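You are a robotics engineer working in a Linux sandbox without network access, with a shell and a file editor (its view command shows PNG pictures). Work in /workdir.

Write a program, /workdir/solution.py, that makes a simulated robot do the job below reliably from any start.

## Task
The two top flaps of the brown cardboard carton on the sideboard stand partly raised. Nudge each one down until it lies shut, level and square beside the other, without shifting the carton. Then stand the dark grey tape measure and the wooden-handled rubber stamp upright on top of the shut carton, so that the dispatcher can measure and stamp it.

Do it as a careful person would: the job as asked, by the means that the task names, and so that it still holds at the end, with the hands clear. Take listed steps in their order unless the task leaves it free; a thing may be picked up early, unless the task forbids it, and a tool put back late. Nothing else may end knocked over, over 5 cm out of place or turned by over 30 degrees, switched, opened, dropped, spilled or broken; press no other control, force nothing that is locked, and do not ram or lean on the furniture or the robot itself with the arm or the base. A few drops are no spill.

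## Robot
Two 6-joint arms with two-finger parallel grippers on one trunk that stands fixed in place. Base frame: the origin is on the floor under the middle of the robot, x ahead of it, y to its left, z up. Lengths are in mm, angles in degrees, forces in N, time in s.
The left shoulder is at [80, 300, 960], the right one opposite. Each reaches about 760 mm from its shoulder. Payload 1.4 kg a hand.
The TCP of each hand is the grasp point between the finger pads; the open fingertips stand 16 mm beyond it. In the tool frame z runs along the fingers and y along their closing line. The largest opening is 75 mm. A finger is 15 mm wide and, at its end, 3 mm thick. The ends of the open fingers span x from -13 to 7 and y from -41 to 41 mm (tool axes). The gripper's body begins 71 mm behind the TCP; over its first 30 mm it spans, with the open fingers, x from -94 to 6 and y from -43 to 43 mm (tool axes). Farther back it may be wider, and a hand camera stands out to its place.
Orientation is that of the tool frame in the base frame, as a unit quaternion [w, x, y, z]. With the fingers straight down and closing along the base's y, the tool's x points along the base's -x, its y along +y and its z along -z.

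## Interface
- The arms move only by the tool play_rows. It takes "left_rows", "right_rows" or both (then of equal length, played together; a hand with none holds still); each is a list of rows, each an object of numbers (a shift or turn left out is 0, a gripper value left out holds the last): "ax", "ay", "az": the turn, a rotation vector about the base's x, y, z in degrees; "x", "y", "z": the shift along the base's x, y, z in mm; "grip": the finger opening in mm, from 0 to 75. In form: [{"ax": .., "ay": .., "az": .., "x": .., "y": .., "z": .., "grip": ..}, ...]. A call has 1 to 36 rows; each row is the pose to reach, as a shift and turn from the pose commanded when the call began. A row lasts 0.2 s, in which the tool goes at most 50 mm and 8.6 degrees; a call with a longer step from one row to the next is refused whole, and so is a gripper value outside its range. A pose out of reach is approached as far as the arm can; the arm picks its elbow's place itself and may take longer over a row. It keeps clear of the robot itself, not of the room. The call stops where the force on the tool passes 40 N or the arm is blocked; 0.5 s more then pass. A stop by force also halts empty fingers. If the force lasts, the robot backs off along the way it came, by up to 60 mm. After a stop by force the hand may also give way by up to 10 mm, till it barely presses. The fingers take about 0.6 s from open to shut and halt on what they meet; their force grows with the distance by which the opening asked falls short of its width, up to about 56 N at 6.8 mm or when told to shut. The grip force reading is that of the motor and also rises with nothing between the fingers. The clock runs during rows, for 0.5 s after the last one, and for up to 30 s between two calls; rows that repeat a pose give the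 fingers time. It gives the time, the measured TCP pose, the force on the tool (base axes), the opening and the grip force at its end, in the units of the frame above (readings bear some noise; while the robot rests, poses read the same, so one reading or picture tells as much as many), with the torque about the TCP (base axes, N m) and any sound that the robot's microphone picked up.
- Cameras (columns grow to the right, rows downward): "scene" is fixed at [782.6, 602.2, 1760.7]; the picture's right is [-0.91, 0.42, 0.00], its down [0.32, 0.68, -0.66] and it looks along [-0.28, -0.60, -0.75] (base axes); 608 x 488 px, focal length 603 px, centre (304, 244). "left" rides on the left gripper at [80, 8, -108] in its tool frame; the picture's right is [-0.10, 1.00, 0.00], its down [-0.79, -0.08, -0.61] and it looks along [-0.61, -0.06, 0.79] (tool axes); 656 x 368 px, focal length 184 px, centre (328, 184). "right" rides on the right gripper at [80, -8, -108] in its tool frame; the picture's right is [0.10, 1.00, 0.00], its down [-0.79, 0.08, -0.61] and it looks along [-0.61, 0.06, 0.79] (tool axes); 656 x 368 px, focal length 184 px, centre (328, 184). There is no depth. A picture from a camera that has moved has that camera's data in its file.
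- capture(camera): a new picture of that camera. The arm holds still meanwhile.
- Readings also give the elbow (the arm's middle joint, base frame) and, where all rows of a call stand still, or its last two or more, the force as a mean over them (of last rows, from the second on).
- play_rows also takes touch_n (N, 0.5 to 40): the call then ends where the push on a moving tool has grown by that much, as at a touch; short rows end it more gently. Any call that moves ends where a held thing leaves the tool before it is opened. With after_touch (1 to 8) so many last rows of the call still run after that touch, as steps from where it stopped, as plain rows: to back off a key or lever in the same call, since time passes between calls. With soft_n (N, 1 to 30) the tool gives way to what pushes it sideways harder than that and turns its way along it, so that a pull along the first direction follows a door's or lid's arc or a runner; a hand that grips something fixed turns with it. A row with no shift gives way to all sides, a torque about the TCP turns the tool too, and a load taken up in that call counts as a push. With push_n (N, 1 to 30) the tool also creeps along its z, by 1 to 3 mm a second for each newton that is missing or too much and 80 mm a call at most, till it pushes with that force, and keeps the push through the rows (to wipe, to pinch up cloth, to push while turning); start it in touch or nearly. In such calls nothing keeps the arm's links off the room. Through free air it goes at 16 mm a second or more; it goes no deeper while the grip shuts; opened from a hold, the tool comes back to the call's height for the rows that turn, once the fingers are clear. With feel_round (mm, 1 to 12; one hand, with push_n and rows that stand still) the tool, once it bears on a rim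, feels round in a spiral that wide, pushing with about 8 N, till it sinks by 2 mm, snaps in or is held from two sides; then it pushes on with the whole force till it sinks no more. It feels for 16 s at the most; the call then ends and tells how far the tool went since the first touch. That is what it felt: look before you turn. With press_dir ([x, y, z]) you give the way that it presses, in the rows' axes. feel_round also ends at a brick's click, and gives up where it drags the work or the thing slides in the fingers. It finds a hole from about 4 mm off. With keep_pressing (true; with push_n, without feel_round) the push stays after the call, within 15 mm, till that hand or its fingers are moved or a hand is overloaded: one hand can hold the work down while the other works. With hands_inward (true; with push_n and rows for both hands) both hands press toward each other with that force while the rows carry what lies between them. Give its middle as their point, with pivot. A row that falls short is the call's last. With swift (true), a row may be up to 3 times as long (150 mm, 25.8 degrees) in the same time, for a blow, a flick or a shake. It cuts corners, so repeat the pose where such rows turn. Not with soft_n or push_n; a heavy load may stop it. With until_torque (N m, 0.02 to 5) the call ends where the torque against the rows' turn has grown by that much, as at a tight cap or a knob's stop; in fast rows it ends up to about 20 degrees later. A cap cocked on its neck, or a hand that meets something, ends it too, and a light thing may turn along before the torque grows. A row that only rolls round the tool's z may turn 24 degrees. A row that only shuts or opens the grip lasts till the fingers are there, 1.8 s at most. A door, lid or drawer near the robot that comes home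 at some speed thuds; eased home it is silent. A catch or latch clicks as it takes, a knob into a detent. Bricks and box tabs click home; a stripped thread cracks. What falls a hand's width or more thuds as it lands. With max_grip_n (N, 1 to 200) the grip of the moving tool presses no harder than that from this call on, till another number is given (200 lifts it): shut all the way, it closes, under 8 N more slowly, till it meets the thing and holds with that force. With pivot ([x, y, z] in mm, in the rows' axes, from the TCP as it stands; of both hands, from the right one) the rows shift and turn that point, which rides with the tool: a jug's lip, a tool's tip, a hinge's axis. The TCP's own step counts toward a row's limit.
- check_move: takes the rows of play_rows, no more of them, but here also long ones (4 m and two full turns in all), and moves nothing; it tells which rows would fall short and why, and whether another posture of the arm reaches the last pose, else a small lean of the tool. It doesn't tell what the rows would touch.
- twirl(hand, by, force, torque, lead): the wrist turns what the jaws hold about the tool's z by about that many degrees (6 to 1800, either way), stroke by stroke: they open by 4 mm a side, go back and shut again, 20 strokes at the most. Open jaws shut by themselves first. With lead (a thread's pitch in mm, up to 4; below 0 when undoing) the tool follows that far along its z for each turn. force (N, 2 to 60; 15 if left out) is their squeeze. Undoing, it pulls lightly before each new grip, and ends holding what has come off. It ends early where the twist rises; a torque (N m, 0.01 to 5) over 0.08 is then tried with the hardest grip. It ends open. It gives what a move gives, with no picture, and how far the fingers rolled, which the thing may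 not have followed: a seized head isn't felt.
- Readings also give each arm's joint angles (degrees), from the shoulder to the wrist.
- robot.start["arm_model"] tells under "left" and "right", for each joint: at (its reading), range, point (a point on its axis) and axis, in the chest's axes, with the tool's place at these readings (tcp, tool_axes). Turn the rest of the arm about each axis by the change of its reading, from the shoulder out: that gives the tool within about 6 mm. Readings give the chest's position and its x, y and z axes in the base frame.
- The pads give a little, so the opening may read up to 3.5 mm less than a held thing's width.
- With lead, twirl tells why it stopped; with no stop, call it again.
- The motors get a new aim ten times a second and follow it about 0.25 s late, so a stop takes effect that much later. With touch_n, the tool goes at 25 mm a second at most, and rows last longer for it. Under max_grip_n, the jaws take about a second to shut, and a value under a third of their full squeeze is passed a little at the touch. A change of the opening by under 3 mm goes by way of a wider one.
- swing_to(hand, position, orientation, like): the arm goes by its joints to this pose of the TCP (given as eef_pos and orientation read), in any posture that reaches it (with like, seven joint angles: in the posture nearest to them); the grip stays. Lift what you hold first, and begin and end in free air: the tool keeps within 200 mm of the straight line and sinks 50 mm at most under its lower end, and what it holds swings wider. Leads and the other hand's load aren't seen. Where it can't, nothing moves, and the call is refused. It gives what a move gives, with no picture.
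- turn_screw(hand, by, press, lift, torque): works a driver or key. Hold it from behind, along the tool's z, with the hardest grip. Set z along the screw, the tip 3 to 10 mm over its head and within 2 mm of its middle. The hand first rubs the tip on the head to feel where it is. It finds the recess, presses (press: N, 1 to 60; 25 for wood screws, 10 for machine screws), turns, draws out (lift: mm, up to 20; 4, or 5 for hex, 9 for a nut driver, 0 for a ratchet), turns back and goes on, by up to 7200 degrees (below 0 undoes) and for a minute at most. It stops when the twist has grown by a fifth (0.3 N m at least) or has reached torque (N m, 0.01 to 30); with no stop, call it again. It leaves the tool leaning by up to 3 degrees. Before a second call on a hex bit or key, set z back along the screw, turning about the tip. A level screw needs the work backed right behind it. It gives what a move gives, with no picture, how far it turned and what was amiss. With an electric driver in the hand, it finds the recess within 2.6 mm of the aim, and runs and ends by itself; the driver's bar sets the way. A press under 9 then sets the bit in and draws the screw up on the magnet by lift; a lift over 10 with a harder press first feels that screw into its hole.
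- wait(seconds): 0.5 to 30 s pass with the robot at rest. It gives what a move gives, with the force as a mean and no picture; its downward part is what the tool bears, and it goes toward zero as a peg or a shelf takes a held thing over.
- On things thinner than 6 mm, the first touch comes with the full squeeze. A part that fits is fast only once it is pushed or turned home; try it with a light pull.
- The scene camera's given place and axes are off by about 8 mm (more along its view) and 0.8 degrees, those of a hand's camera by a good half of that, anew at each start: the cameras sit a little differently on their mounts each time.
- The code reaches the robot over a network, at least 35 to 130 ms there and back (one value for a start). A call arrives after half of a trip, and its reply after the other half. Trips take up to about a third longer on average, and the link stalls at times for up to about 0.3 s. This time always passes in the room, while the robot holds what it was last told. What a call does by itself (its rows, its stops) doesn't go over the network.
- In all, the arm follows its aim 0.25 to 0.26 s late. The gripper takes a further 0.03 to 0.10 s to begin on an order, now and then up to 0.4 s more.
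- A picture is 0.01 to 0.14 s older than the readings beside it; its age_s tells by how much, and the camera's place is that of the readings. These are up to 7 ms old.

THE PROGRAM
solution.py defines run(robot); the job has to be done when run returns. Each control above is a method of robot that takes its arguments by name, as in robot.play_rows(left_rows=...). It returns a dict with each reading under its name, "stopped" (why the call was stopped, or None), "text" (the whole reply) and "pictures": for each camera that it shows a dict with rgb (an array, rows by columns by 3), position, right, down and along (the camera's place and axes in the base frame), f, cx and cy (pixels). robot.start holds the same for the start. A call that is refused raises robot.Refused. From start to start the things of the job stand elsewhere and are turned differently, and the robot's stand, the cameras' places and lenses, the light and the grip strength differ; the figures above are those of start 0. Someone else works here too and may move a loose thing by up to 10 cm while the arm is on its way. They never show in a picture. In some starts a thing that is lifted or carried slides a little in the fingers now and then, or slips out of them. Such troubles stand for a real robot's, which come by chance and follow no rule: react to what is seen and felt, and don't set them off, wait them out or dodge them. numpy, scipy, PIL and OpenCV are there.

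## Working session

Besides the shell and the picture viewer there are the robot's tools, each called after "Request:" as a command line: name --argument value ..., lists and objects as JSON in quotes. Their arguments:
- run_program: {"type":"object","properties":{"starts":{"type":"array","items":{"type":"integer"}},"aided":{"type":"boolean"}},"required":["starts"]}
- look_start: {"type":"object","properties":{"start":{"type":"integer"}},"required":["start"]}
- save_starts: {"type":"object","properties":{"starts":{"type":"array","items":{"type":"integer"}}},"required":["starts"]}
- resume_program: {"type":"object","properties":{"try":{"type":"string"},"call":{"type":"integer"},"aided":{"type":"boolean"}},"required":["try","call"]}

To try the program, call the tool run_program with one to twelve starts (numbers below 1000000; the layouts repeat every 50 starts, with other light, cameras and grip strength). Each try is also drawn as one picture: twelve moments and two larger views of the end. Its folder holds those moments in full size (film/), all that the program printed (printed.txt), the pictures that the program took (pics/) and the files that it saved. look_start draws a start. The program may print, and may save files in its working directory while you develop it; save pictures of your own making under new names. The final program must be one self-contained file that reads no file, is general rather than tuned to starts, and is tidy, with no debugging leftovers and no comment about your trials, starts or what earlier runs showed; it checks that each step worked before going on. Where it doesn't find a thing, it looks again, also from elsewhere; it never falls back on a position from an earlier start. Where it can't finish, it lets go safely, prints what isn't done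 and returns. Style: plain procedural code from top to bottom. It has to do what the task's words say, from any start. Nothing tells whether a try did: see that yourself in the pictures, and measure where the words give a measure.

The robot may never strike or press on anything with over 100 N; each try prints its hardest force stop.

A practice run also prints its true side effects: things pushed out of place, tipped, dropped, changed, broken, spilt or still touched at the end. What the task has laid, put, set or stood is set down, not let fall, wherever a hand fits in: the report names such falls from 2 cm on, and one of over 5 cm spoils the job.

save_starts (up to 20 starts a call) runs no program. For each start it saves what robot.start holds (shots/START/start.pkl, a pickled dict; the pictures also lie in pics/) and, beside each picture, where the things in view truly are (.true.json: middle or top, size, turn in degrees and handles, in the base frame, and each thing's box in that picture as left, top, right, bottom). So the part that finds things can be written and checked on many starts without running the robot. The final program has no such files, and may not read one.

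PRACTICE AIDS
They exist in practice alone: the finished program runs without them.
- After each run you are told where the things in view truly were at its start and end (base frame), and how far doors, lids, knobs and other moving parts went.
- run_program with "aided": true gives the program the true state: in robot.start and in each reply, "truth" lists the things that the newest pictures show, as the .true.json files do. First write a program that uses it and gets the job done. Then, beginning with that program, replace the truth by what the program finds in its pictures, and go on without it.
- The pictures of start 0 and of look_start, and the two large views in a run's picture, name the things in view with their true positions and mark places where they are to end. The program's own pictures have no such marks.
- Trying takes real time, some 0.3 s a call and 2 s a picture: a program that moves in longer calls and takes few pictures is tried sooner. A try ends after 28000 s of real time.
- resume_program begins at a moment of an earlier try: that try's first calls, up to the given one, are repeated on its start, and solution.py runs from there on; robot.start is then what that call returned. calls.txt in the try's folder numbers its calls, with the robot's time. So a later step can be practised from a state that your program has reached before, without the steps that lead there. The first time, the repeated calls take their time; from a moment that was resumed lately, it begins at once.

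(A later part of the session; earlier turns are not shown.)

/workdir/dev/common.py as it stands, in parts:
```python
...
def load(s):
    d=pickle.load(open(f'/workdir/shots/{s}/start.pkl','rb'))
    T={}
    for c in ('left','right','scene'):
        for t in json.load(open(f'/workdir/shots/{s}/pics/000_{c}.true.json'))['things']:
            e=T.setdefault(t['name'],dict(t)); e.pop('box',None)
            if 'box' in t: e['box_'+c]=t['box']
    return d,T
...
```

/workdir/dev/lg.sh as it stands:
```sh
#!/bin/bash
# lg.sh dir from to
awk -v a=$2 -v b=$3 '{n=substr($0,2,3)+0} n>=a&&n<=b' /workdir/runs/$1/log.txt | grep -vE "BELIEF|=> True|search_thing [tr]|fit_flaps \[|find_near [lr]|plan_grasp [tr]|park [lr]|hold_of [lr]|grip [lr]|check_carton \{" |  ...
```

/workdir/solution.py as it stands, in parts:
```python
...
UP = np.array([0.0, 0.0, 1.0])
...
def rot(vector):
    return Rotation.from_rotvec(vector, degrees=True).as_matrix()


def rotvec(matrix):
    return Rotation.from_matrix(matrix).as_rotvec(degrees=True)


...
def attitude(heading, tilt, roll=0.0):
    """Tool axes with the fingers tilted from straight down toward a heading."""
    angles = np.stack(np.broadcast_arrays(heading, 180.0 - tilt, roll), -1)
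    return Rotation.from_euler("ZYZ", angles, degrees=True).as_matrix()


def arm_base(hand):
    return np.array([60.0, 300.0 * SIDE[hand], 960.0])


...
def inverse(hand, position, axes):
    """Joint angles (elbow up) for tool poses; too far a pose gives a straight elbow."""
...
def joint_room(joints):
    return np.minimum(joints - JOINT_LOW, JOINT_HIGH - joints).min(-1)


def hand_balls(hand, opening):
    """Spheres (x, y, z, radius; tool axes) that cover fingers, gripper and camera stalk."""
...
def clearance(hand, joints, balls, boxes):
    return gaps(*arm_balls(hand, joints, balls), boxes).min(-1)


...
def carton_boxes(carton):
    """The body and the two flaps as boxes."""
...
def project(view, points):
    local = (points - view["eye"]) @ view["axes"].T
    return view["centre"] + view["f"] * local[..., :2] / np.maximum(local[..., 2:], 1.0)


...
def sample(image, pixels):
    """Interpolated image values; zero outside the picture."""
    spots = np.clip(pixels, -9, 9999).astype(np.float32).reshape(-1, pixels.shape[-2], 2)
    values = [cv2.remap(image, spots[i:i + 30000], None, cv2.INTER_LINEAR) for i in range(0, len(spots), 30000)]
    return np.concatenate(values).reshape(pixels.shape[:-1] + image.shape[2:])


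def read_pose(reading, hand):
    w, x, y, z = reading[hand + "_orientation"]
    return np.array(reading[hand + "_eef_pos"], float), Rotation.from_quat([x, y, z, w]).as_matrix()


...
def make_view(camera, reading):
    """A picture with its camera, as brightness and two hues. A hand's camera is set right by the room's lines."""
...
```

View /tmp/a.png

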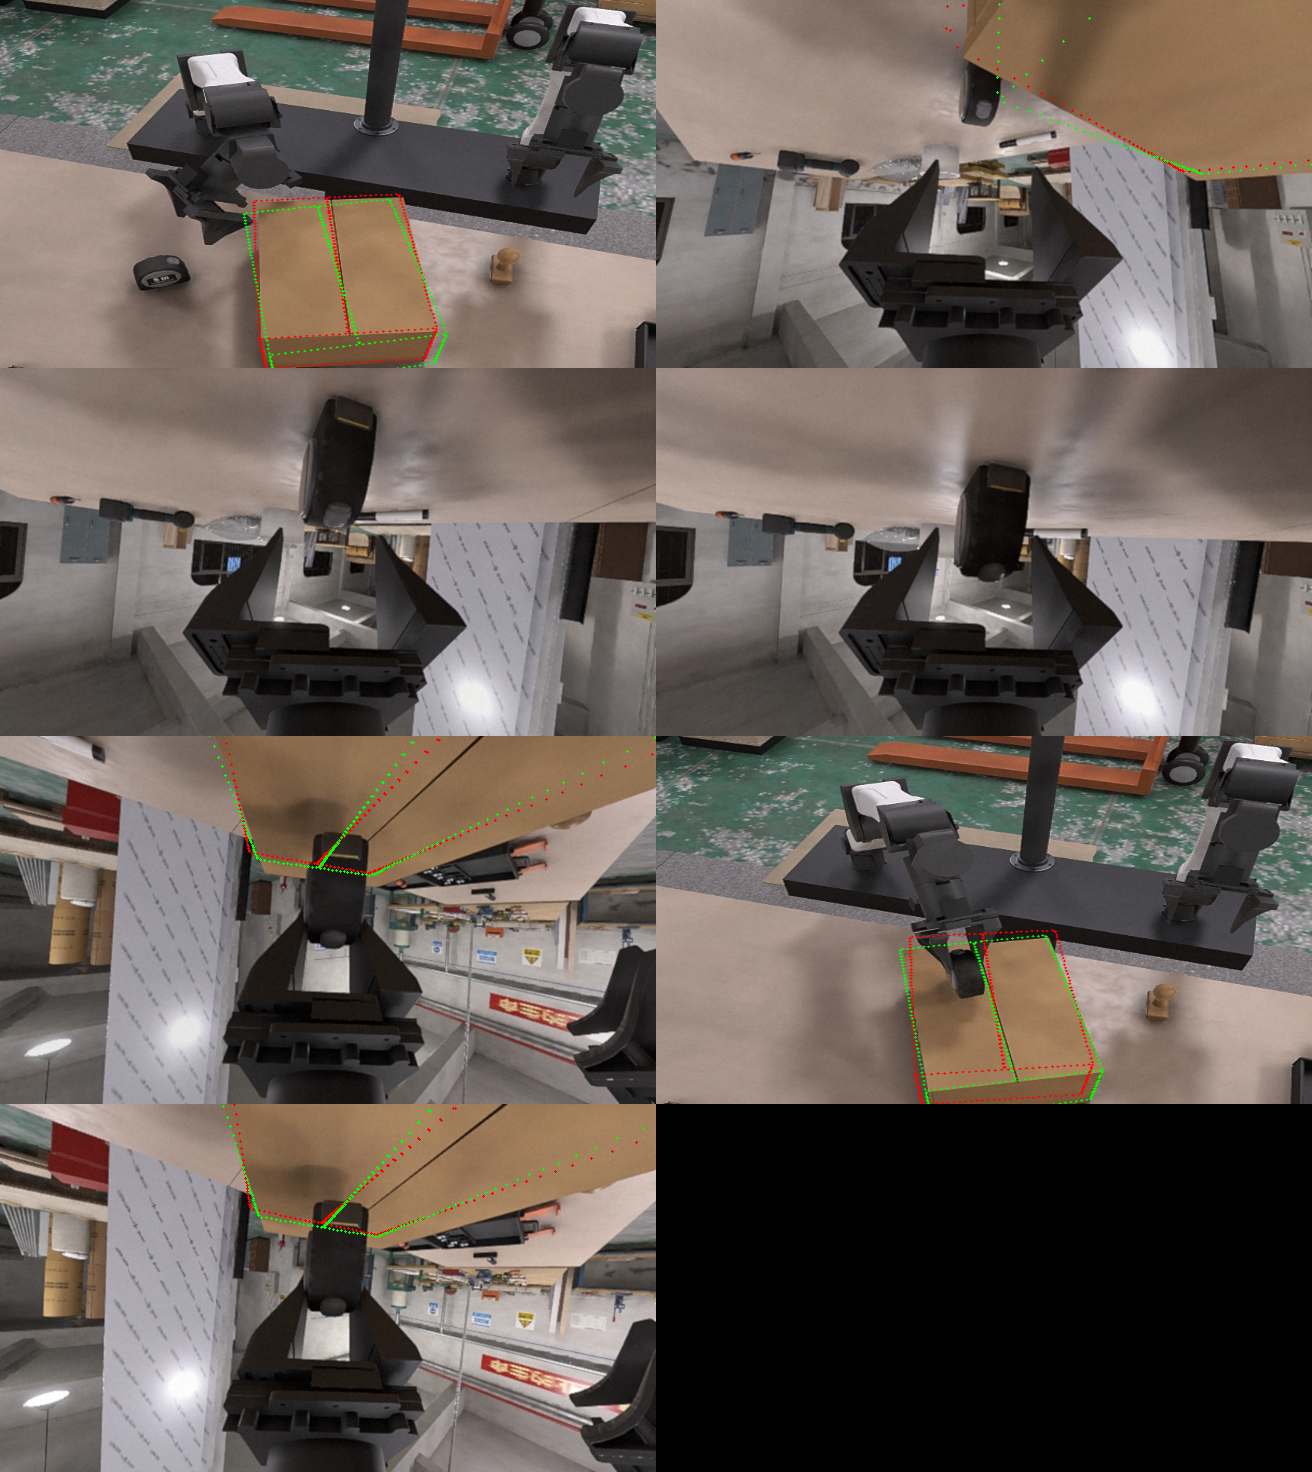

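```bash
cd /workdir && ls -la dev && cat > /tmp/c2.py <<'E'
import sys,pickle,glob,numpy as np
sys.path.insert(0,'/workdir')
import solution as S
d='runs/013_start2611/'
a,b=[S.read_pose(pickle.load(open(d+'cap%03d.pkl'%k,'rb'))['reading'],'right') for k in (11,12)]
s=np.linspace(0,1,11)[:,None]
j=S.inverse('right',a[0]+s*(b[0]-a[0]),S.rot(s*S.rotvec(b[1]@a[1].T))@a[1])
print(S.clearance('right',j,S.hand_balls('right',75),S.carton_boxes(np.array([516,80,920,21,0,0.]))).round())
E
python3 /tmp/c2.py; cat dev/st.py; cat dev/ed.py; cat dev/inject.py; head -30 dev/wrap.py
```

```text
total 21708
drwxr-xr-x 2 agent agent    4096 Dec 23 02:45 .
drwxr-xr-x 8 agent agent    4096 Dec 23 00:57 ..
-rw-r--r-- 1 agent agent    1096 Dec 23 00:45 avg.py
-rw-r--r-- 1 agent agent    1183 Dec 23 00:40 col.py
-rw-r--r-- 1 agent agent     718 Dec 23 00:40 common.py
-rw-r--r-- 1 agent agent     720 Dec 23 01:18 data.py
-rw-r--r-- 1 agent agent    1312 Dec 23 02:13 ds.py
-rw-r--r-- 1 agent agent    4951 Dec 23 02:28 e.py
-rw-r--r-- 1 agent agent     323 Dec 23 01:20 ed.py
-rw-r--r-- 1 agent agent    1940 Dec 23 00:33 exp1.py
-rw-r--r-- 1 agent agent    1707 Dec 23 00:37 exp2.py
-rw-r--r-- 1 agent agent    1756 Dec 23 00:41 exp3.py
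-rw-r--r-- 1 agent agent 1312487 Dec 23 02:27 g.png
-rw-r--r-- 1 agent agent 1410217 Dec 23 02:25 g1.png
-rw-r--r-- 1 agent agent     911 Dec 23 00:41 geo.py
-rw-r--r-- 1 agent agent     572 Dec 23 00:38 grid.py
-rw-r--r-- 1 agent agent    1497 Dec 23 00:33 head.py
-rw-r--r-- 1 agent agent     534 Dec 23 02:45 held.py
-rw-r--r-- 1 agent agent    2589 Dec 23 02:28 inject.py
-rw-r--r-- 1 agent agent    2051 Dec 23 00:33 kin.py
-rw-r--r-- 1 agent agent     786 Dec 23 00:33 kin0.py
-rwxr-xr-x 1 agent agent     379 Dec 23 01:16 lg.sh
-rw-r--r-- 1 agent agent     672 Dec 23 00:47 lib.py
-rw-r--r-- 1 agent agent 2672214 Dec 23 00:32 m0.png
-rw-r--r-- 1 agent agent 2875855 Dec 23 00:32 m12.png
-rw-r--r-- 1 agent agent 3031155 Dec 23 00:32 m18.png
-rw-r--r-- 1 agent agent 2959676 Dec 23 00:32 m24.png
-rw-r--r-- 1 agent agent 2896462 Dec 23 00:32 m30.png
-rw-r--r-- 1 agent agent 1954973 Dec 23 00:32 m36.png
-rw-r--r-- 1 agent agent 2876281 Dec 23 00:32 m6.png
-rw-r--r-- 1 agent agent    1728 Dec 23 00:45 man.py
-rw-r--r-- 1 agent agent     377 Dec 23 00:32 mont.py
-rw-r--r-- 1 agent agent     690 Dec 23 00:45 rect.py
-rw-r--r-- 1 agent agent     641 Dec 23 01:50 st.py
-rw-r--r-- 1 agent agent    1764 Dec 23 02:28 sum.py
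-rw-r--r-- 1 agent agent     659 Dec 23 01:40 t1.py
-rw-r--r-- 1 agent agent     617 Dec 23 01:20 t10.py
-rw-r--r-- 1 agent agent     851 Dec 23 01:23 t11.py
-rw-r--r-- 1 agent agent     502 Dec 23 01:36 t12.py
-rw-r--r-- 1 agent agent     700 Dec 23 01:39 t13.py
-rw-r--r-- 1 agent agent     644 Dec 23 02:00 t14.py
-rw-r--r-- 1 agent agent     800 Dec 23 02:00 t15.py
-rw-r--r-- 1 agent agent    1302 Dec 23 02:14 t16.py
-rw-r--r-- 1 agent agent     971 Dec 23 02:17 t17.py
-rw-r--r-- 1 agent agent     513 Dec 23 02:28 t18.py
-rw-r--r-- 1 agent agent     531 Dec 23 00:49 t2.py
-rw-r--r-- 1 agent agent     777 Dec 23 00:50 t3.py
-rw-r--r-- 1 agent agent    1405 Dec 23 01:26 t4.py
-rw-r--r-- 1 agent agent     616 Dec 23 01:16 t5.py
-rw-r--r-- 1 agent agent    1717 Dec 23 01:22 t6.py
-rw-r--r-- 1 agent agent    1161 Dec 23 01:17 t7.py
-rw-r--r-- 1 agent agent    1714 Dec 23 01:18 t8.py
-rw-r--r-- 1 agent agent     297 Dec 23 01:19 t8s.txt
-rw-r--r-- 1 agent agent     237 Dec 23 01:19 t8t.txt
-rw-r--r-- 1 agent agent     670 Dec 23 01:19 t9.py
-rw-r--r-- 1 agent agent     711 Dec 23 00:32 tab.py
-rw-r--r-- 1 agent agent    5741 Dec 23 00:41 vis0.py
-rw-r--r-- 1 agent agent    4674 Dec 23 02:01 wrap.py
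[ 27.  18.   9.   0.  -9. -17. -20. -14.  -7.  -1.   5.]
import sys,re,numpy as np
for d in sys.argv[1:]:
    L=open(d+'/log.txt').read().splitlines();prev=None;on=False;o=[]
    for l in L:
        m=re.search(r'\. (\w) \d+ -> \[([^\]]*)\].* F \[([^\]]*)\].* o ([\d.]+)',l)
        if m:
            z=float(m.group(2).split()[2]);f=float(m.group(3).split()[2]);op=float(m.group(4))
            if on: s.append('%.0f/%.0f'%(prev[0]-z,f))
            prev=(z,f)
        elif 'lower_to_rest' in l:
            if '=>' in l: on=False;o.append(('F' if op>60 else 'T' if op>31 else 'S')+' '+' '.join(s))
            else: on=True;s=['(%.0f)'%prev[1]]
    print(d[5:].replace('start',''),' | '.join(o))
def sub(p,a,b):
    s=open(p).read();assert s.count(a)==1,(p,a,s.count(a));open(p,'w').write(s.replace(a,b))
def between(p,a,b,new):
    s=open(p).read();i=s.index(a);j=s.index(b,i) if b else len(s);open(p,'w').write(s[:i]+new+s[j:])
A,B,C,D=['/workdir/src/'+n for n in('a_geom.py','b_vision.py','c_motion.py','d_job.py')]

# ---- dev only: emulate troubles to exercise the recovery code
_run2 = run
def run(robot):
    rng = np.random.default_rng(int(robot.start["pictures"]["scene"]["rgb"].sum()))
    mode = MODES[rng.integers(len(MODES))]; who = [TAPE, STAMP][rng.integers(2)]; st = {"done": False}
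    print("INJECT", mode, who)
    G = globals(); saved = {k: G[k] for k in ("approach", "find_near", "nudge_flap", "play", "carry_to_carton")}
    def shifted(rig, name, lo, hi):
        t = rig["things"][name]
        for _ in range(500):
            a = rng.uniform(0, 6.28); n = t + np.r_[rng.uniform(lo, hi) * np.array([np.cos(a), np.sin(a)]), 0, rng.uniform(-20, 20)]
            if gaps(n[:3] + 40 * UP, 65, carton_boxes(rig["carton"])[:1]) >= -25.5 and 400 < n[0] < 700 and gaps(n[:3] + 100 * UP, 65, carton_boxes(rig["carton"])[:1]) > 0: break
        _w("INJECT", (n - t).round()); rig["things"][name] = n; st["done"] = True
    def carton(rig):
        a = rng.uniform(0, 6.28); d = np.r_[rng.uniform(30, 100) * np.array([np.cos(a), np.sin(a)]), 0, rng.uniform(-15, 15), 0, 0]
        rig["carton"] = rig["carton"] + d; _w("INJECT", d.round()); st["done"] = True
    def approach(rig, name):
        if mode == "moved" and name == who and not st["done"]: shifted(rig, name, 60, 100)
        return saved["approach"](rig, name)
    def find_near(rig, cam, name, reach):
        if mode == "late" and name == who and reach > 100 and not st.get("over"):
            if not st["done"]: saved["find_near"](rig, cam, name, reach); shifted(rig, name, 70, 100)
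            return True
        if st["done"]: st["over"] = True
        return saved["find_near"](rig, cam, name, reach)
    def nudge_flap(rig, flap):
        if mode == "carton" and not st["done"]: carton(rig)
        return saved["nudge_flap"](rig, flap)
    def carry_to_carton(rig, plan, name, *a):
        st["carry"] = name
        return saved["carry_to_carton"](rig, plan, name, *a)
    def play(rig, hand, P, R, stride):
        if mode.startswith("slip") and st.get("carry") == who and not st["done"]:
            k = int(len(P) * {"slip0": rng.uniform(.1, .2), "slip1": rng.uniform(.2, .8), "slip2": 1}[mode]); st["done"] = True
            saved["play"](rig, hand, P[:k], R[:k], stride); _w("INJECT slip", k)
            move_fingers(rig, hand, 45.0); move_fingers(rig, hand, 0.0)
            return False
        return saved["play"](rig, hand, P, R, stride)
    G.update(approach=approach, find_near=find_near, nudge_flap=nudge_flap, play=play, carry_to_carton=carry_to_carton)
    try: _run2(robot)
    finally: G.update(saved)


# ================= development logging (not part of the final program)
import time as _time, traceback as _tb, pickle as _pk
np.set_printoptions(precision=1, suppress=True, linewidth=200)
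_S = {"depth": 0, "n": 0, "truth": {}, "log": None, "clock": 0, "npic": 0}
def _w(*a):
    _S["log"].write("[%3d %5.1f] " % (_S["n"], _S["clock"]) + "  " * _S["depth"] + " ".join(str(x) for x in a) + "\n"); _S["log"].flush()
def _short(r):
    if isinstance(r, dict):
        return "{" + " ".join(f"{k}={_short(v)}" for k, v in r.items() if k not in ("rgb", "ground", "free", "colour", "axes", "centre", "f", "pivot", "eye", "robot", "reading")) + "}"
    if isinstance(r, np.ndarray):
        if r.shape == (3, 3): return "R" + str(rotvec(r)) if np.trace(r) > 2.5 else "A(h%.0f t%.0f r%.0f)" % (np.degrees(np.arctan2(r[1, 2], r[0, 2])), np.degrees(np.arccos(-r[2, 2])), np.degrees(np.arctan2(r[2,1],-r[2,0])))
        return str(r) if r.size <= 8 else "arr" + str(r.shape)
    if isinstance(r, (tuple, list)): return "(" + ", ".join(_short(x) for x in r[:6]) + ")"
    if isinstance(r, (float, np.floating)): return "%.2f" % r
    return str(r)
class _Robot:
    def __init__(s, r): s.r = r; s.start = r.start; s.Refused = r.Refused; s.note(r.start)
    def note(s, out):
        for t in out.get("truth") or []:
            _S["truth"][t["name"]] = t
        _S["clock"] = out.get("clock", _S["clock"])
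    def __getattr__(s, name):
        f = getattr(s.r, name)
        def g(**k):
            out = f(**k); _S["n"] += 1; s.note(out)
            if name == "play_rows":
                for h in SIDE:
                    if h + "_rows" in k:
```

```bash
cd /workdir && dev/lg.sh 013_start2355 0 12 | grep -vE "look |capture|move_fingers|search_thing" | cut -c1-150;  grep -n BELIEF runs/013_start2355/log.txt | sed -E 's/ +/ /g' | cut -c1-70 | head -8; dev/lg.sh 013_start2457 34 56 | grep -vE "look |capture|travel left" | cut -c1-150 | head -50
```

```text
0 raise_hand left 1020.00
1 . l 8 -> [ 304.2 300.2 1017.1] A(h104 t0 r104) F [-2.7 -0.2 -3.3] o 75.0 
1 raise_hand => None
1 raise_hand right 1020.00
2 . r 8 -> [ 305.7 -300.7 1015.3] A(h124 t0 r124) F [-0.3 0.4 -2.7] o 75.0 
2 raise_hand => None
2 survey 10.00
3 search_carton (30.00, 30.00)
3 fit_flaps => ([549.7 17.3 930.3 37.6 32.2 33.9], [0.8 0. 0. ], 0.55, 30.31)
3 search_carton => ([549.7 17.3 930.3 37.6 32.2 33.9], [0.8 0. 0. ], 0.55, 30.31)
3 travel left [ 9.1 -16.7 87.1 78. 79.7 16.2]
4 . l 7 -> [ 301.6 321.9 1121.9] A(h-10 t32 r-0) F [-1.7 -1.6 -6.9] o 75.0 
5 travel right [ -9.1 -16.7 87.1 78. 100.3 -16.2]
6 . r 7 -> [ 303.2 -321.5 1121.8] A(h10 t32 r-0) F [0.2 2. 0.3] o 75.0 
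7 fit_flaps => ([545.3 5.5 932.8 37.5 44. 48. ], [ 0.3 -0.1 0. ], 0.41, -56.01)
7 find_in ({skew=R[ 0.7 -2.7 -0.8] sees_carton=True}, {skew=R[-0.1 1.2 -0. ] sees_carton=True}, {}) tape measure
7 find_in ({skew=R[ 0.7 -2.7 -0.8] sees_carton=True}, {skew=R[-0.1 1.2 -0. ] sees_carton=True}, {}) rubber stamp
7 nudge_flap 4
7 plan_nudge 4
7 plan_nudge => (left, ([ 535.3 41.6 1166.6], A(h-29 t52 r-95)), ([ 535.3 41.6 1091.6], A(h-29 t52 r-95)))
7 travel left [-22.3 23.4 54.6 50.1 84.8 -90.9]
8 . l 15 -> [ 533.1 43.8 1164.9] A(h-29 t51 r-95) F [-8.1 4.2 -7. ] o 75.0 
8 trim left [ 535.3 41.6 1166.6] A(h-29 t52 r-95) 8.00
8 check_carton
9 check_carton => False
9 travel left [ 0. -12. 80. 75. 90. 0.]
10 . l 14 -> [ 343.3 298. 1149.5] A(h-1 t37 r-1) F [ 2.4 -2.1 3.4] o 75.0 
10 nudge_flap => None
10 check_carton
11 fit_flaps => ([537.7 -0.4 920. 37.5 32.3 32.4], [ 0. -0. 0.], 0.80, 185.97)
11 nudge_flap 4
11 plan_nudge 4
11 plan_nudge => (left, ([ 522.9 31.7 1166.8], A(h-30 t52 r-95)), ([ 522.9 31.7 1091.6], A(h-30 t52 r-95)))
11 travel left [-23.7 21.7 57. 49.4 84.7 -90.8]
12 . l 13 -> [ 520.9 35.5 1163.3] A(h-30 t51 r-94) F [-5.1 3.1 -4.7] o 75.0 
12 trim left [ 522.9 31.7 1166.8] A(h-30 t52 r-95) 8.00
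12 check_carton
43:[ 7 8.9] BELIEF [549.9 9.3 920. 37.6 32.2 33.9] {tape measure=[ 590
60:[ 7 8.9] BELIEF [549.9 9.3 920. 37.6 32.2 33.9] {tape measure=[ 590
62:[ 7 8.9] BELIEF [549.9 9.3 920. 37.6 32.2 33.9] {tape measure=[ 590
76:[ 9 22.4] BELIEF [537.8 -0.3 920. 37.7 32.2 33.9] {tape measure=[ 5
90:[ 11 25.9] BELIEF [537.8 -0.3 920. 37.7 32.3 32.4] {tape measure=[ 
104:[ 13 30.4] BELIEF [537.8 -0.3 920. 37.7 32.3 32.4] {tape measure=[
132:[ 24 50.9] BELIEF [537.8 -0.3 920. 37.7 -0. 32.4] {tape measure=[ 
146:[ 26 56.4] BELIEF [537.8 -0.3 920. 37.7 -0. 32.4] {tape measure=[ 
34 . l 7 -> [ 720.5 169.1 1157.3] A(h-42 t79 r75) F [-5.5 0.6 -4.2] o 75.0 
35 . l 19 -> [ 264.8 298.7 1120.7] A(h-0 t37 r-0) F [ 1.8 -1.8 3.7] o 75.0 
35 nudge_flap => None
35 check_carton
36 fit_flaps => ([701.9 37.1 920. 104.3 -0.1 -0. ], [-0. -0. -0.], 0.79, 198.24)
36 stand_on_carton tape measure
36 approach tape measure
36 plan_grasp => {cost=85.86 hand=right heading=18.59 height=53.00 opening=75.00 direct=False}
36 travel right [ 6.9 19.3 86.1 19.2 100.6 -9.6]
37 . r 10 -> [ 580. -215.8 1030.6] A(h20 t56 r-2) F [-1.7 -1. 0.6] o 75.0 
37 check_carton
39 error ([ 2. -5.1 -14.6], R[ 1.4 3.4 -2.2])
39 search_thing => ([ 646.2 -192.7 917.4 104.7], [-0. 0. -0.], 0.87, 49.50)
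39 plan_grasp => {cost=85.01 hand=right heading=14.37 height=53.00 opening=75.00 direct=False}
40 . r 5 -> [ 623.8 -195. 1030.5] A(h15 t52 r-3) F [-6.9 -1.9 -3.5] o 75.0 
40 trim right [ 624.9 -192.6 1026.9] A(h15 t51 r-3) 5.00
41 error ([ 3.9 -5.1 -14.6], R[ 0.8 3.1 -1.9])
41 search_thing => ([ 645.4 -194.3 917.1 105.3], [ 0. -0. 0.], 0.85, 47.46)
42 . r 5 -> [ 641. -190. 996.5] A(h15 t51 r-3) F [-3.5 -0.4 1.1] o 75.0 
42 trim right [ 641.5 -189.1 987.8] A(h15 t51 r-2) 5.00
43 . r 2 -> [ 641.7 -189.3 988.9] A(h15 t51 r-2) F [ 2.2 -0.9 2.2] o 75.0 
44 error ([ 3.7 -5.4 -14. ], R[ 1. 3.2 -2.1])
44 search_thing => ([ 645.7 -194. 918.1 104.6], [ 0. 0. -0.], 0.81, 41.69)
44 trim right [ 642.1 -188.6 985. ] A(h15 t51 r-2) 3.50
45 . r 2 -> [ 641.2 -189.1 984.8] A(h15 t51 r-2) F [ 0.6 -0.7 1.3] o 75.0 
45 approach => {cost=85.01 hand=right heading=14.37 height=53.00 opening=75.00 direct=False}
45 move_thing {cost=85.01 hand=right heading=14.37 height=53.00 opening=75.00 direct=False} tape measure
45 move_fingers right 0.00
46 . r 2 -> [ 641.2 -188.9 984.7] A(h15 t51 r-2) F [-2.2 -1. 0.4] o 66.0 
46 move_fingers => 66.00
47 . r 5 -> [ 634.4 -190.2 1004.2] A(h15 t47 r-1) F [-8.5 -1.8 -5.4] o 66.0 
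47 turn_in_place {cost=85.01 hand=right heading=14.37 height=53.00 opening=75.00 direct=False} tape measure ([38.5 -0. 35.9], A(h180 t48 r-90)) A(h14 
48 . r 9 -> [ 612.6 -203.4 1024.6] A(h58 t50 r-7) F [-11.4 1.5 -5.6] o 26.1 STOP stopped in row 9 (right hand): the held thing left the tool; the comm
48 turn_in_place => False
48 travel right [10.1 39.8 50. 39.6 93.7 -4.9] (tape measure, arr(30, 3))
49 . r 11 -> [ 638.9 -190.6 1048.9] A(h14 t51 r-3) F [-11.7 -2.5 -4.6] o 0.0 
49 let_go {cost=85.01 hand=right heading=14.37 height=53.00 opening=75.00 direct=False} tape measure ([38.5 -0. 35.9], A(h180 t48 r-90))
49 move_fingers right 52.00
50 . r 2 -> [ 640.5 -190.3 1049.2] A(h14 t52 r-3) F [1.9 0.1 2. ] o 52.2 
50 move_fingers => 52.20
51 . r 6 -> [ 617.3 -196.2 1082.6] A(h14 t51 r-4) F [ 3. -0.3 0.4] o 52.2 
52 . r 4 -> [ 562.7 -207.9 1110.3] A(h14 t51 r-4) F [5.3 1.9 4. ] o 52.2 
52 let_go => None
52 move_thing => False
52 find_anew tape measure
53 . l 3 -> [ 305.8 319.9 1127.2] A(h-10 t33 r0) F [-0.6 -1.9 -0.7] o 75.0 
53 travel right [ -9.1 -16.7 87.1 78. 100.3 -16.2]
54 . r 9 -> [ 310. -321.4 1133. ] A(h8 t34 r-2) F [-0.9 1.2 -1.2] o 52.2 
54 check_carton
56 error ([ 0.4 -0.8 2.5], R[ 1.9 -2.8 -1.4])
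```

```bash
cd /workdir && nproc && ls shots | tr '\n' ' ' && python3 -c "
import json,glob
f=sorted(glob.glob('shots/3/pics/*scene*.true.json')+glob.glob('shots/3/*scene*.true.json'));print(f)
print(json.dumps(json.load(open(f[0])))[:1500])"; cat dev/common.py; grep -m3 "TRUTH" runs/012_start410/log.txt | cut -c1-200; grep "TRUTH" runs/012_start410/log.txt | tail -1 | cut -c1-200;  python3 - <<'E'
import pickle,glob
for d in ('012_start410','012_start308'):
    c=pickle.load(open(sorted(glob.glob(f'/workdir/runs/{d}/cap*.pkl'))[-1],'rb'))
    print([c['truth'][k] for k in ('tape measure','rubber stamp')])
E
```

```text
2
0 1 10 11 12 13 14 15 16 17 18 19 2 20 21 22 23 24 25 26 27 28 29 3 30 31 32 33 34 35 36 37 38 39 4 5 6 7 8 9 ['shots/3/pics/000_scene.true.json']
{"time_s": 0.0, "things": [{"name": "untaped carton front flap", "centre": [528.0, 2.0, 1076.0], "handles": [[498.0, -14.0, 1101.0]], "moves": "turns", "axis": [-0.48, 0.88, 0.0], "pivot": [564.0, 22.0, 1048.0], "now": 34.8, "shut_open": [0.0, 170.0], "box": [325, 165, 387, 331]}, {"name": "untaped carton back flap", "centre": [424.0, -54.0, 1076.0], "handles": [[454.0, -38.0, 1101.0]], "moves": "turns", "axis": [0.48, -0.88, 0.0], "pivot": [388.0, -74.0, 1048.0], "now": 34.9, "shut_open": [0.0, 170.0], "box": [240, 165, 303, 330]}, {"name": "tape measure", "centre": [685.0, -146.0, 953.0], "size": [72.0, 32.0, 67.0], "yaw": 168.0, "tilt": 1, "foot_top_z": [920.0, 987.0], "box": [375, 382, 429, 440]}, {"name": "untaped carton", "centre": [476.0, -26.0, 983.0], "size": [280.0, 200.0, 126.0], "yaw": 118.0, "tilt": 0, "foot_top_z": [920.0, 1045.0], "box": [241, 193, 386, 380]}, {"name": "rubber stamp", "centre": [445.0, 265.0, 959.0], "size": [62.0, 32.0, 78.0], "yaw": 146.0, "tilt": 0, "foot_top_z": [920.0, 998.0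], "handles": [[445.0, 265.0, 981.0]], "box": [357, 163, 385, 205]}, {"name": "bolt box", "centre": [408.0, -6.0, 954.0], "size": [100.0, 72.0, 60.0], "yaw": 118.0, "tilt": 0, "foot_top_z": [924.0, 984.0], "box": [301, 236, 304, 292]}, {"name": "right case latch", "centre": [487.0, 627.0, 934.0], "handles": [[471.0, 627.0, 930.0]], "moves": "turns", "axis": [0.0, -1.0, 0.0], "pivot": [512.0, 627.0, 940.0], "now": 100.0, "shut_open": [0.0, 100.0], "box": [443, 89, 471, 1
import pickle, json, numpy as np, cv2, glob
def load(s):
    d=pickle.load(open(f'/workdir/shots/{s}/start.pkl','rb'))
    T={}
    for c in ('left','right','scene'):
        for t in json.load(open(f'/workdir/shots/{s}/pics/000_{c}.true.json'))['things']:
            e=T.setdefault(t['name'],dict(t)); e.pop('box',None)
            if 'box' in t: e['box_'+c]=t['box']
    return d,T
def loadpic(f):
    j=json.load(open(f[:-4]+'.json')); j={k:(np.array(v) if isinstance(v,list) else v) for k,v in j.items()}
    j['rgb']=cv2.imread(f)[:,:,::-1].copy(); return j
def proj(c,P):
    d=np.asarray(P)-c['position']; z=d@c['along']
    return np.stack([c['cx']+c['f']*(d@c['right'])/z,c['cy']+c['f']*(d@c['down'])/z],-1)
[  5   4.7]      TRUTH  carton [632.  -5. 983.] y6 t0 | measure [ 486. -319.  953.] y-54 t1 | stamp [517. 325. 959.] y98 t0 | 34.8 | 34.9
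[  5   4.7]      TRUTH  carton [632.  -5. 983.] y6 t0 | measure [ 486. -319.  953.] y-54 t1 | stamp [517. 325. 959.] y98 t0 | 34.8 | 34.9
[  5   4.7]    TRUTH  carton [632.  -5. 983.] y6 t0 | measure [ 486. -319.  953.] y-54 t1 | stamp [517. 325. 959.] y98 t0 | 34.8 | 34.9
[219 375.0]    TRUTH  carton [632.  -5. 983.] y6 t0 | measure [ 432. -312.  936.] y-30 t90 | stamp [ 581.   31. 1089.] y69 t0 | -0.0 | -0.0
[{'name': 'tape measure', 'centre': [432.0, -312.0, 936.0], 'size': [72.0, 32.0, 67.0], 'yaw': -30.0, 'tilt': 90, 'foot_top_z': [920.0, 952.0]}, {'name': 'rubber stamp', 'centre': [581.0, 31.0, 1089.0], 'size': [62.0, 32.0, 78.0], 'yaw': 69.0, 'tilt': 0, 'foot_top_z': [1050.0, 1128.0], 'handles': [[581.0, 31.0, 1111.0]]}]
[{'name': 'tape measure', 'centre': [528.0, 18.0, 1083.0], 'size': [72.0, 32.0, 67.0], 'yaw': 34.0, 'tilt': 1, 'foot_top_z': [1050.0, 1117.0]}, {'name': 'rubber stamp', 'centre': [423.0, 52.0, 1066.0], 'size': [62.0, 32.0, 78.0], 'yaw': 145.0, 'tilt': 89, 'foot_top_z': [1049.0, 1082.0], 'handles': [[410.0, 34.0, 1066.0]]}]
```

```bash
cd /workdir && sed -i "s/'^'\*(surface(q)>1000)/'^'*int(surface(q)>1000)/; s/np.arccos(R\[2,2\]))/np.arccos(min(1,R[2,2])))/" dev/sim.py && export OMP_NUM_THREADS=1 OPENBLAS_NUM_THREADS=1 && (python3 dev/sim.py 0 40 F; python3 dev/sim.py 40 140) 2>&1 | tail -70 | cut -c1-200
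```

```text
2 TrU TrU^ RlU^  | own -7 slide<let_go<move_thing
3 TrU TrU^ RlU^  | carton 3 slide<approach<appr | own -8 slide<let_go<move_thing
7 TrU TrU^ RlU^  | own -7 slide<trim<approach
11 TrU^ RlU^  | carton -1 slide<approach<appr
{'notdone': 0, 'hit': np.int64(1), 'own': 3, 'carton': 2} calls 36.1 grips 2.17 128s
53 TrU TrU^ RlU^  | own -7 slide<trim<approach
55 TrU TrU^ RlU^  | own -7 slide<trim<approach
72 ? ? TrU TrU^ RlU^  | carton 8 travel<approach<appr
73 TlU^ RlU RlU^  | lean -18 slide<lower<set_down
83 TrU TrU TrU^ RlU^  | carton -23 slide<let_go<move_thing | own -6 slide<approach<appr
91 TrU^ RlU^  | carton -13 slide<approach<appr
112 TrU^ RlU^  | carton -4 slide<approach<appr
123 TrU TrU^ RlU^  | carton -20 slide<let_go<move_thing | own -9 slide<approach<appr
127 TrU TrU^ RlU^  | own -6 slide<trim<approach
129 TrU TrU^ RlU^  | own -7 slide<approach<appr
134 TrU^ RlU^  | other 7 slide<raise_hand
137 TrU TrU^ RlU^  | carton 5 slide<trim<approach | own -8 slide<approach<appr
{'notdone': 0, 'hit': np.int64(4), 'own': 7, 'carton': 6, 'lean': 1, 'other': 1} calls 27.2 grips 2.21 178s
```

```bash
cd /workdir && cat > /tmp/c3.py <<'E'
import sys,numpy as np
sys.path.insert(0,'/workdir')
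import solution as S
from solution import *
h='right'
r=np.arange(300,720,5.)
for z,roll,tilts in((948,180,(25,35,45)),(980,180,(30,40,50,60)),(944,0,(0,15,30,40,48,54)),(1074,0,(15,30,40,48,54))):
  for t in tilts:
    o=[]
    for v in (0,20,40,50,60,70,80,90,110,140,180):
        P=arm_base(h)+np.c_[r,0*r,0*r+z-960]
        j=inverse(h,P,attitude(v+0*r,t,roll)); ok=(joint_room(j)>0)&(joint_room(inverse(h,P+20*UP,attitude(v+0*r,t,roll)))>0)
        o.append(f'{v}:'+('%d-%d'%(r[ok].min(),r[ok].max()) if ok.any() else '-'))
        if ok.any(): g=clearance(h,j[ok],hand_balls(h,75),[]).max()
    print(z,roll,t,' '.join(o),'gap %.0f'%g)
E
python3 /tmp/c3.py; python3 - <<'E'
import pickle
d=pickle.load(open('/workdir/shots/0/start.pkl','rb'))
print([j['range'] for j in d['arm_model']['left']['joints']] if 'joints' in d['arm_model']['left'] else d['arm_model']['left'])
E
```

```text
948 180 25 0:- 20:- 40:- 50:300-360 60:300-540 70:300-510 80:300-470 90:300-425 110:300-325 140:- 180:- gap 12
948 180 35 0:- 20:- 40:- 50:300-390 60:300-560 70:300-525 80:300-475 90:300-410 110:- 140:- 180:- gap 13
948 180 45 0:- 20:- 40:- 50:300-390 60:300-580 70:300-540 80:300-475 90:300-380 110:- 140:- 180:- gap 14
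980 180 30 0:- 20:- 40:- 50:300-375 60:300-535 70:300-490 80:300-435 90:300-360 110:- 140:- 180:- gap 45
980 180 40 0:- 20:- 40:- 50:300-390 60:300-555 70:300-515 80:300-440 90:300-310 110:- 140:- 180:- gap 46
980 180 50 0:- 20:- 40:- 50:300-385 60:300-580 70:300-530 80:300-435 90:- 110:- 140:- 180:- gap 36
980 180 60 0:- 20:- 40:- 50:300-360 60:300-570 70:300-545 80:300-400 90:- 110:- 140:- 180:- gap 16
944 0 0 0:300-395 20:300-400 40:300-405 50:300-410 60:300-415 70:300-425 80:300-430 90:300-440 110:300-455 140:- 180:- gap 7
944 0 15 0:300-485 20:300-485 40:300-480 50:300-475 60:300-470 70:300-460 80:300-450 90:300-435 110:300-400 140:- 180:- gap 7
944 0 30 0:300-555 20:300-550 40:300-535 50:300-520 60:300-510 70:300-490 80:300-460 90:300-420 110:- 140:- 180:- gap 9
944 0 40 0:300-605 20:300-595 40:300-570 50:300-555 60:300-530 70:300-505 80:300-465 90:300-390 110:- 140:- 180:- gap 10
944 0 48 0:300-640 20:300-630 40:300-600 50:300-580 60:300-550 70:300-520 80:300-460 90:300-330 110:- 140:- 180:- gap 11
944 0 54 0:300-665 20:300-655 40:300-620 50:300-595 60:300-565 70:300-525 80:300-455 90:- 110:- 140:- 180:- gap 7
1074 0 15 0:- 20:- 40:- 50:- 60:- 70:- 80:- 90:- 110:- 140:- 180:- gap 7
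1074 0 30 0:300-460 20:300-455 40:300-420 50:300-375 60:- 70:- 80:- 90:- 110:- 140:- 180:- gap 139
1074 0 40 0:300-515 20:300-505 40:300-480 50:300-455 60:300-385 70:- 80:- 90:- 110:- 140:- 180:- gap 140
1074 0 48 0:300-560 20:300-550 40:300-515 50:300-490 60:300-445 70:- 80:- 90:- 110:- 140:- 180:- gap 141
1074 0 54 0:300-595 20:300-580 40:300-545 50:300-515 60:300-475 70:- 80:- 90:- 110:- 140:- 180:- gap 137
{'at': [-0.28, 4.74, 0.0, 87.4, 87.52, 89.67, -0.2], 'range': [[-148.0, 173.0], [-88.0, 118.0], [0.0, 0.0], [2.0, 175.0], [-88.0, 88.0], [2.0, 178.0], [-118.0, 118.0]], 'point': [[60.0, 300.0, -40.9], [80.0, 300.1, 0.0], [80.0, 300.1, 0.0], [101.8, 300.2, 263.1], [348.9, 301.4, 313.9], [388.8, 301.6, 240.1], [349.5, 301.2, 204.6]], 'axis': [[0.0, 0.0, -1.0], [-0.0048, 1.0, 0.0], [0.0, 0.0, 0.0], [-0.0048, 1.0, 0.0], [-0.0048, 1.0, 0.0], [1.0, 0.0048, 0.0059], [-0.0059, 0.0058, 1.0]], 'slides': [False, False, False, False, False, False, False], 'tcp': [306.3, 300.4, 73.4], 'tool_axes': [[-1.0, -0.0014, -0.0059], [-0.0013, 1.0, -0.0058], [0.0059, -0.0058, -1.0]]}
```

```bash
cd /workdir && cat > /tmp/c4.py <<'E'
import sys,numpy as np,cv2
sys.path.insert(0,'/workdir');sys.path.insert(0,'/workdir/dev')
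import solution as S
from common import load
ims=[]
x,y=np.meshgrid(np.arange(800,280,-4.),np.arange(600,-600,-4.),indexing='ij')
for s in range(40):
    d,T=load(s); v=S.make_view('scene',d)
    im=S.sample(v['rgb'],S.project(v,np.stack([x,y,0*x+920],-1))).copy()
    for sg in (1,-1):
        cv2.rectangle(im,(int((600-sg*160)/4),int((800-640)/4)),(int((600-sg*400)/4),int((800-450)/4)),(0,0,255),1)
    cv2.putText(im,str(s),(2,125),0,0.45,(255,255,0),1)
    ims.append(im)
cv2.imwrite('/tmp/a.png',np.vstack([np.hstack(ims[i:i+5]) for i in range(0,40,5)])[...,::-1])
E
python3 /tmp/c4.py
```

```text
(no output)
```

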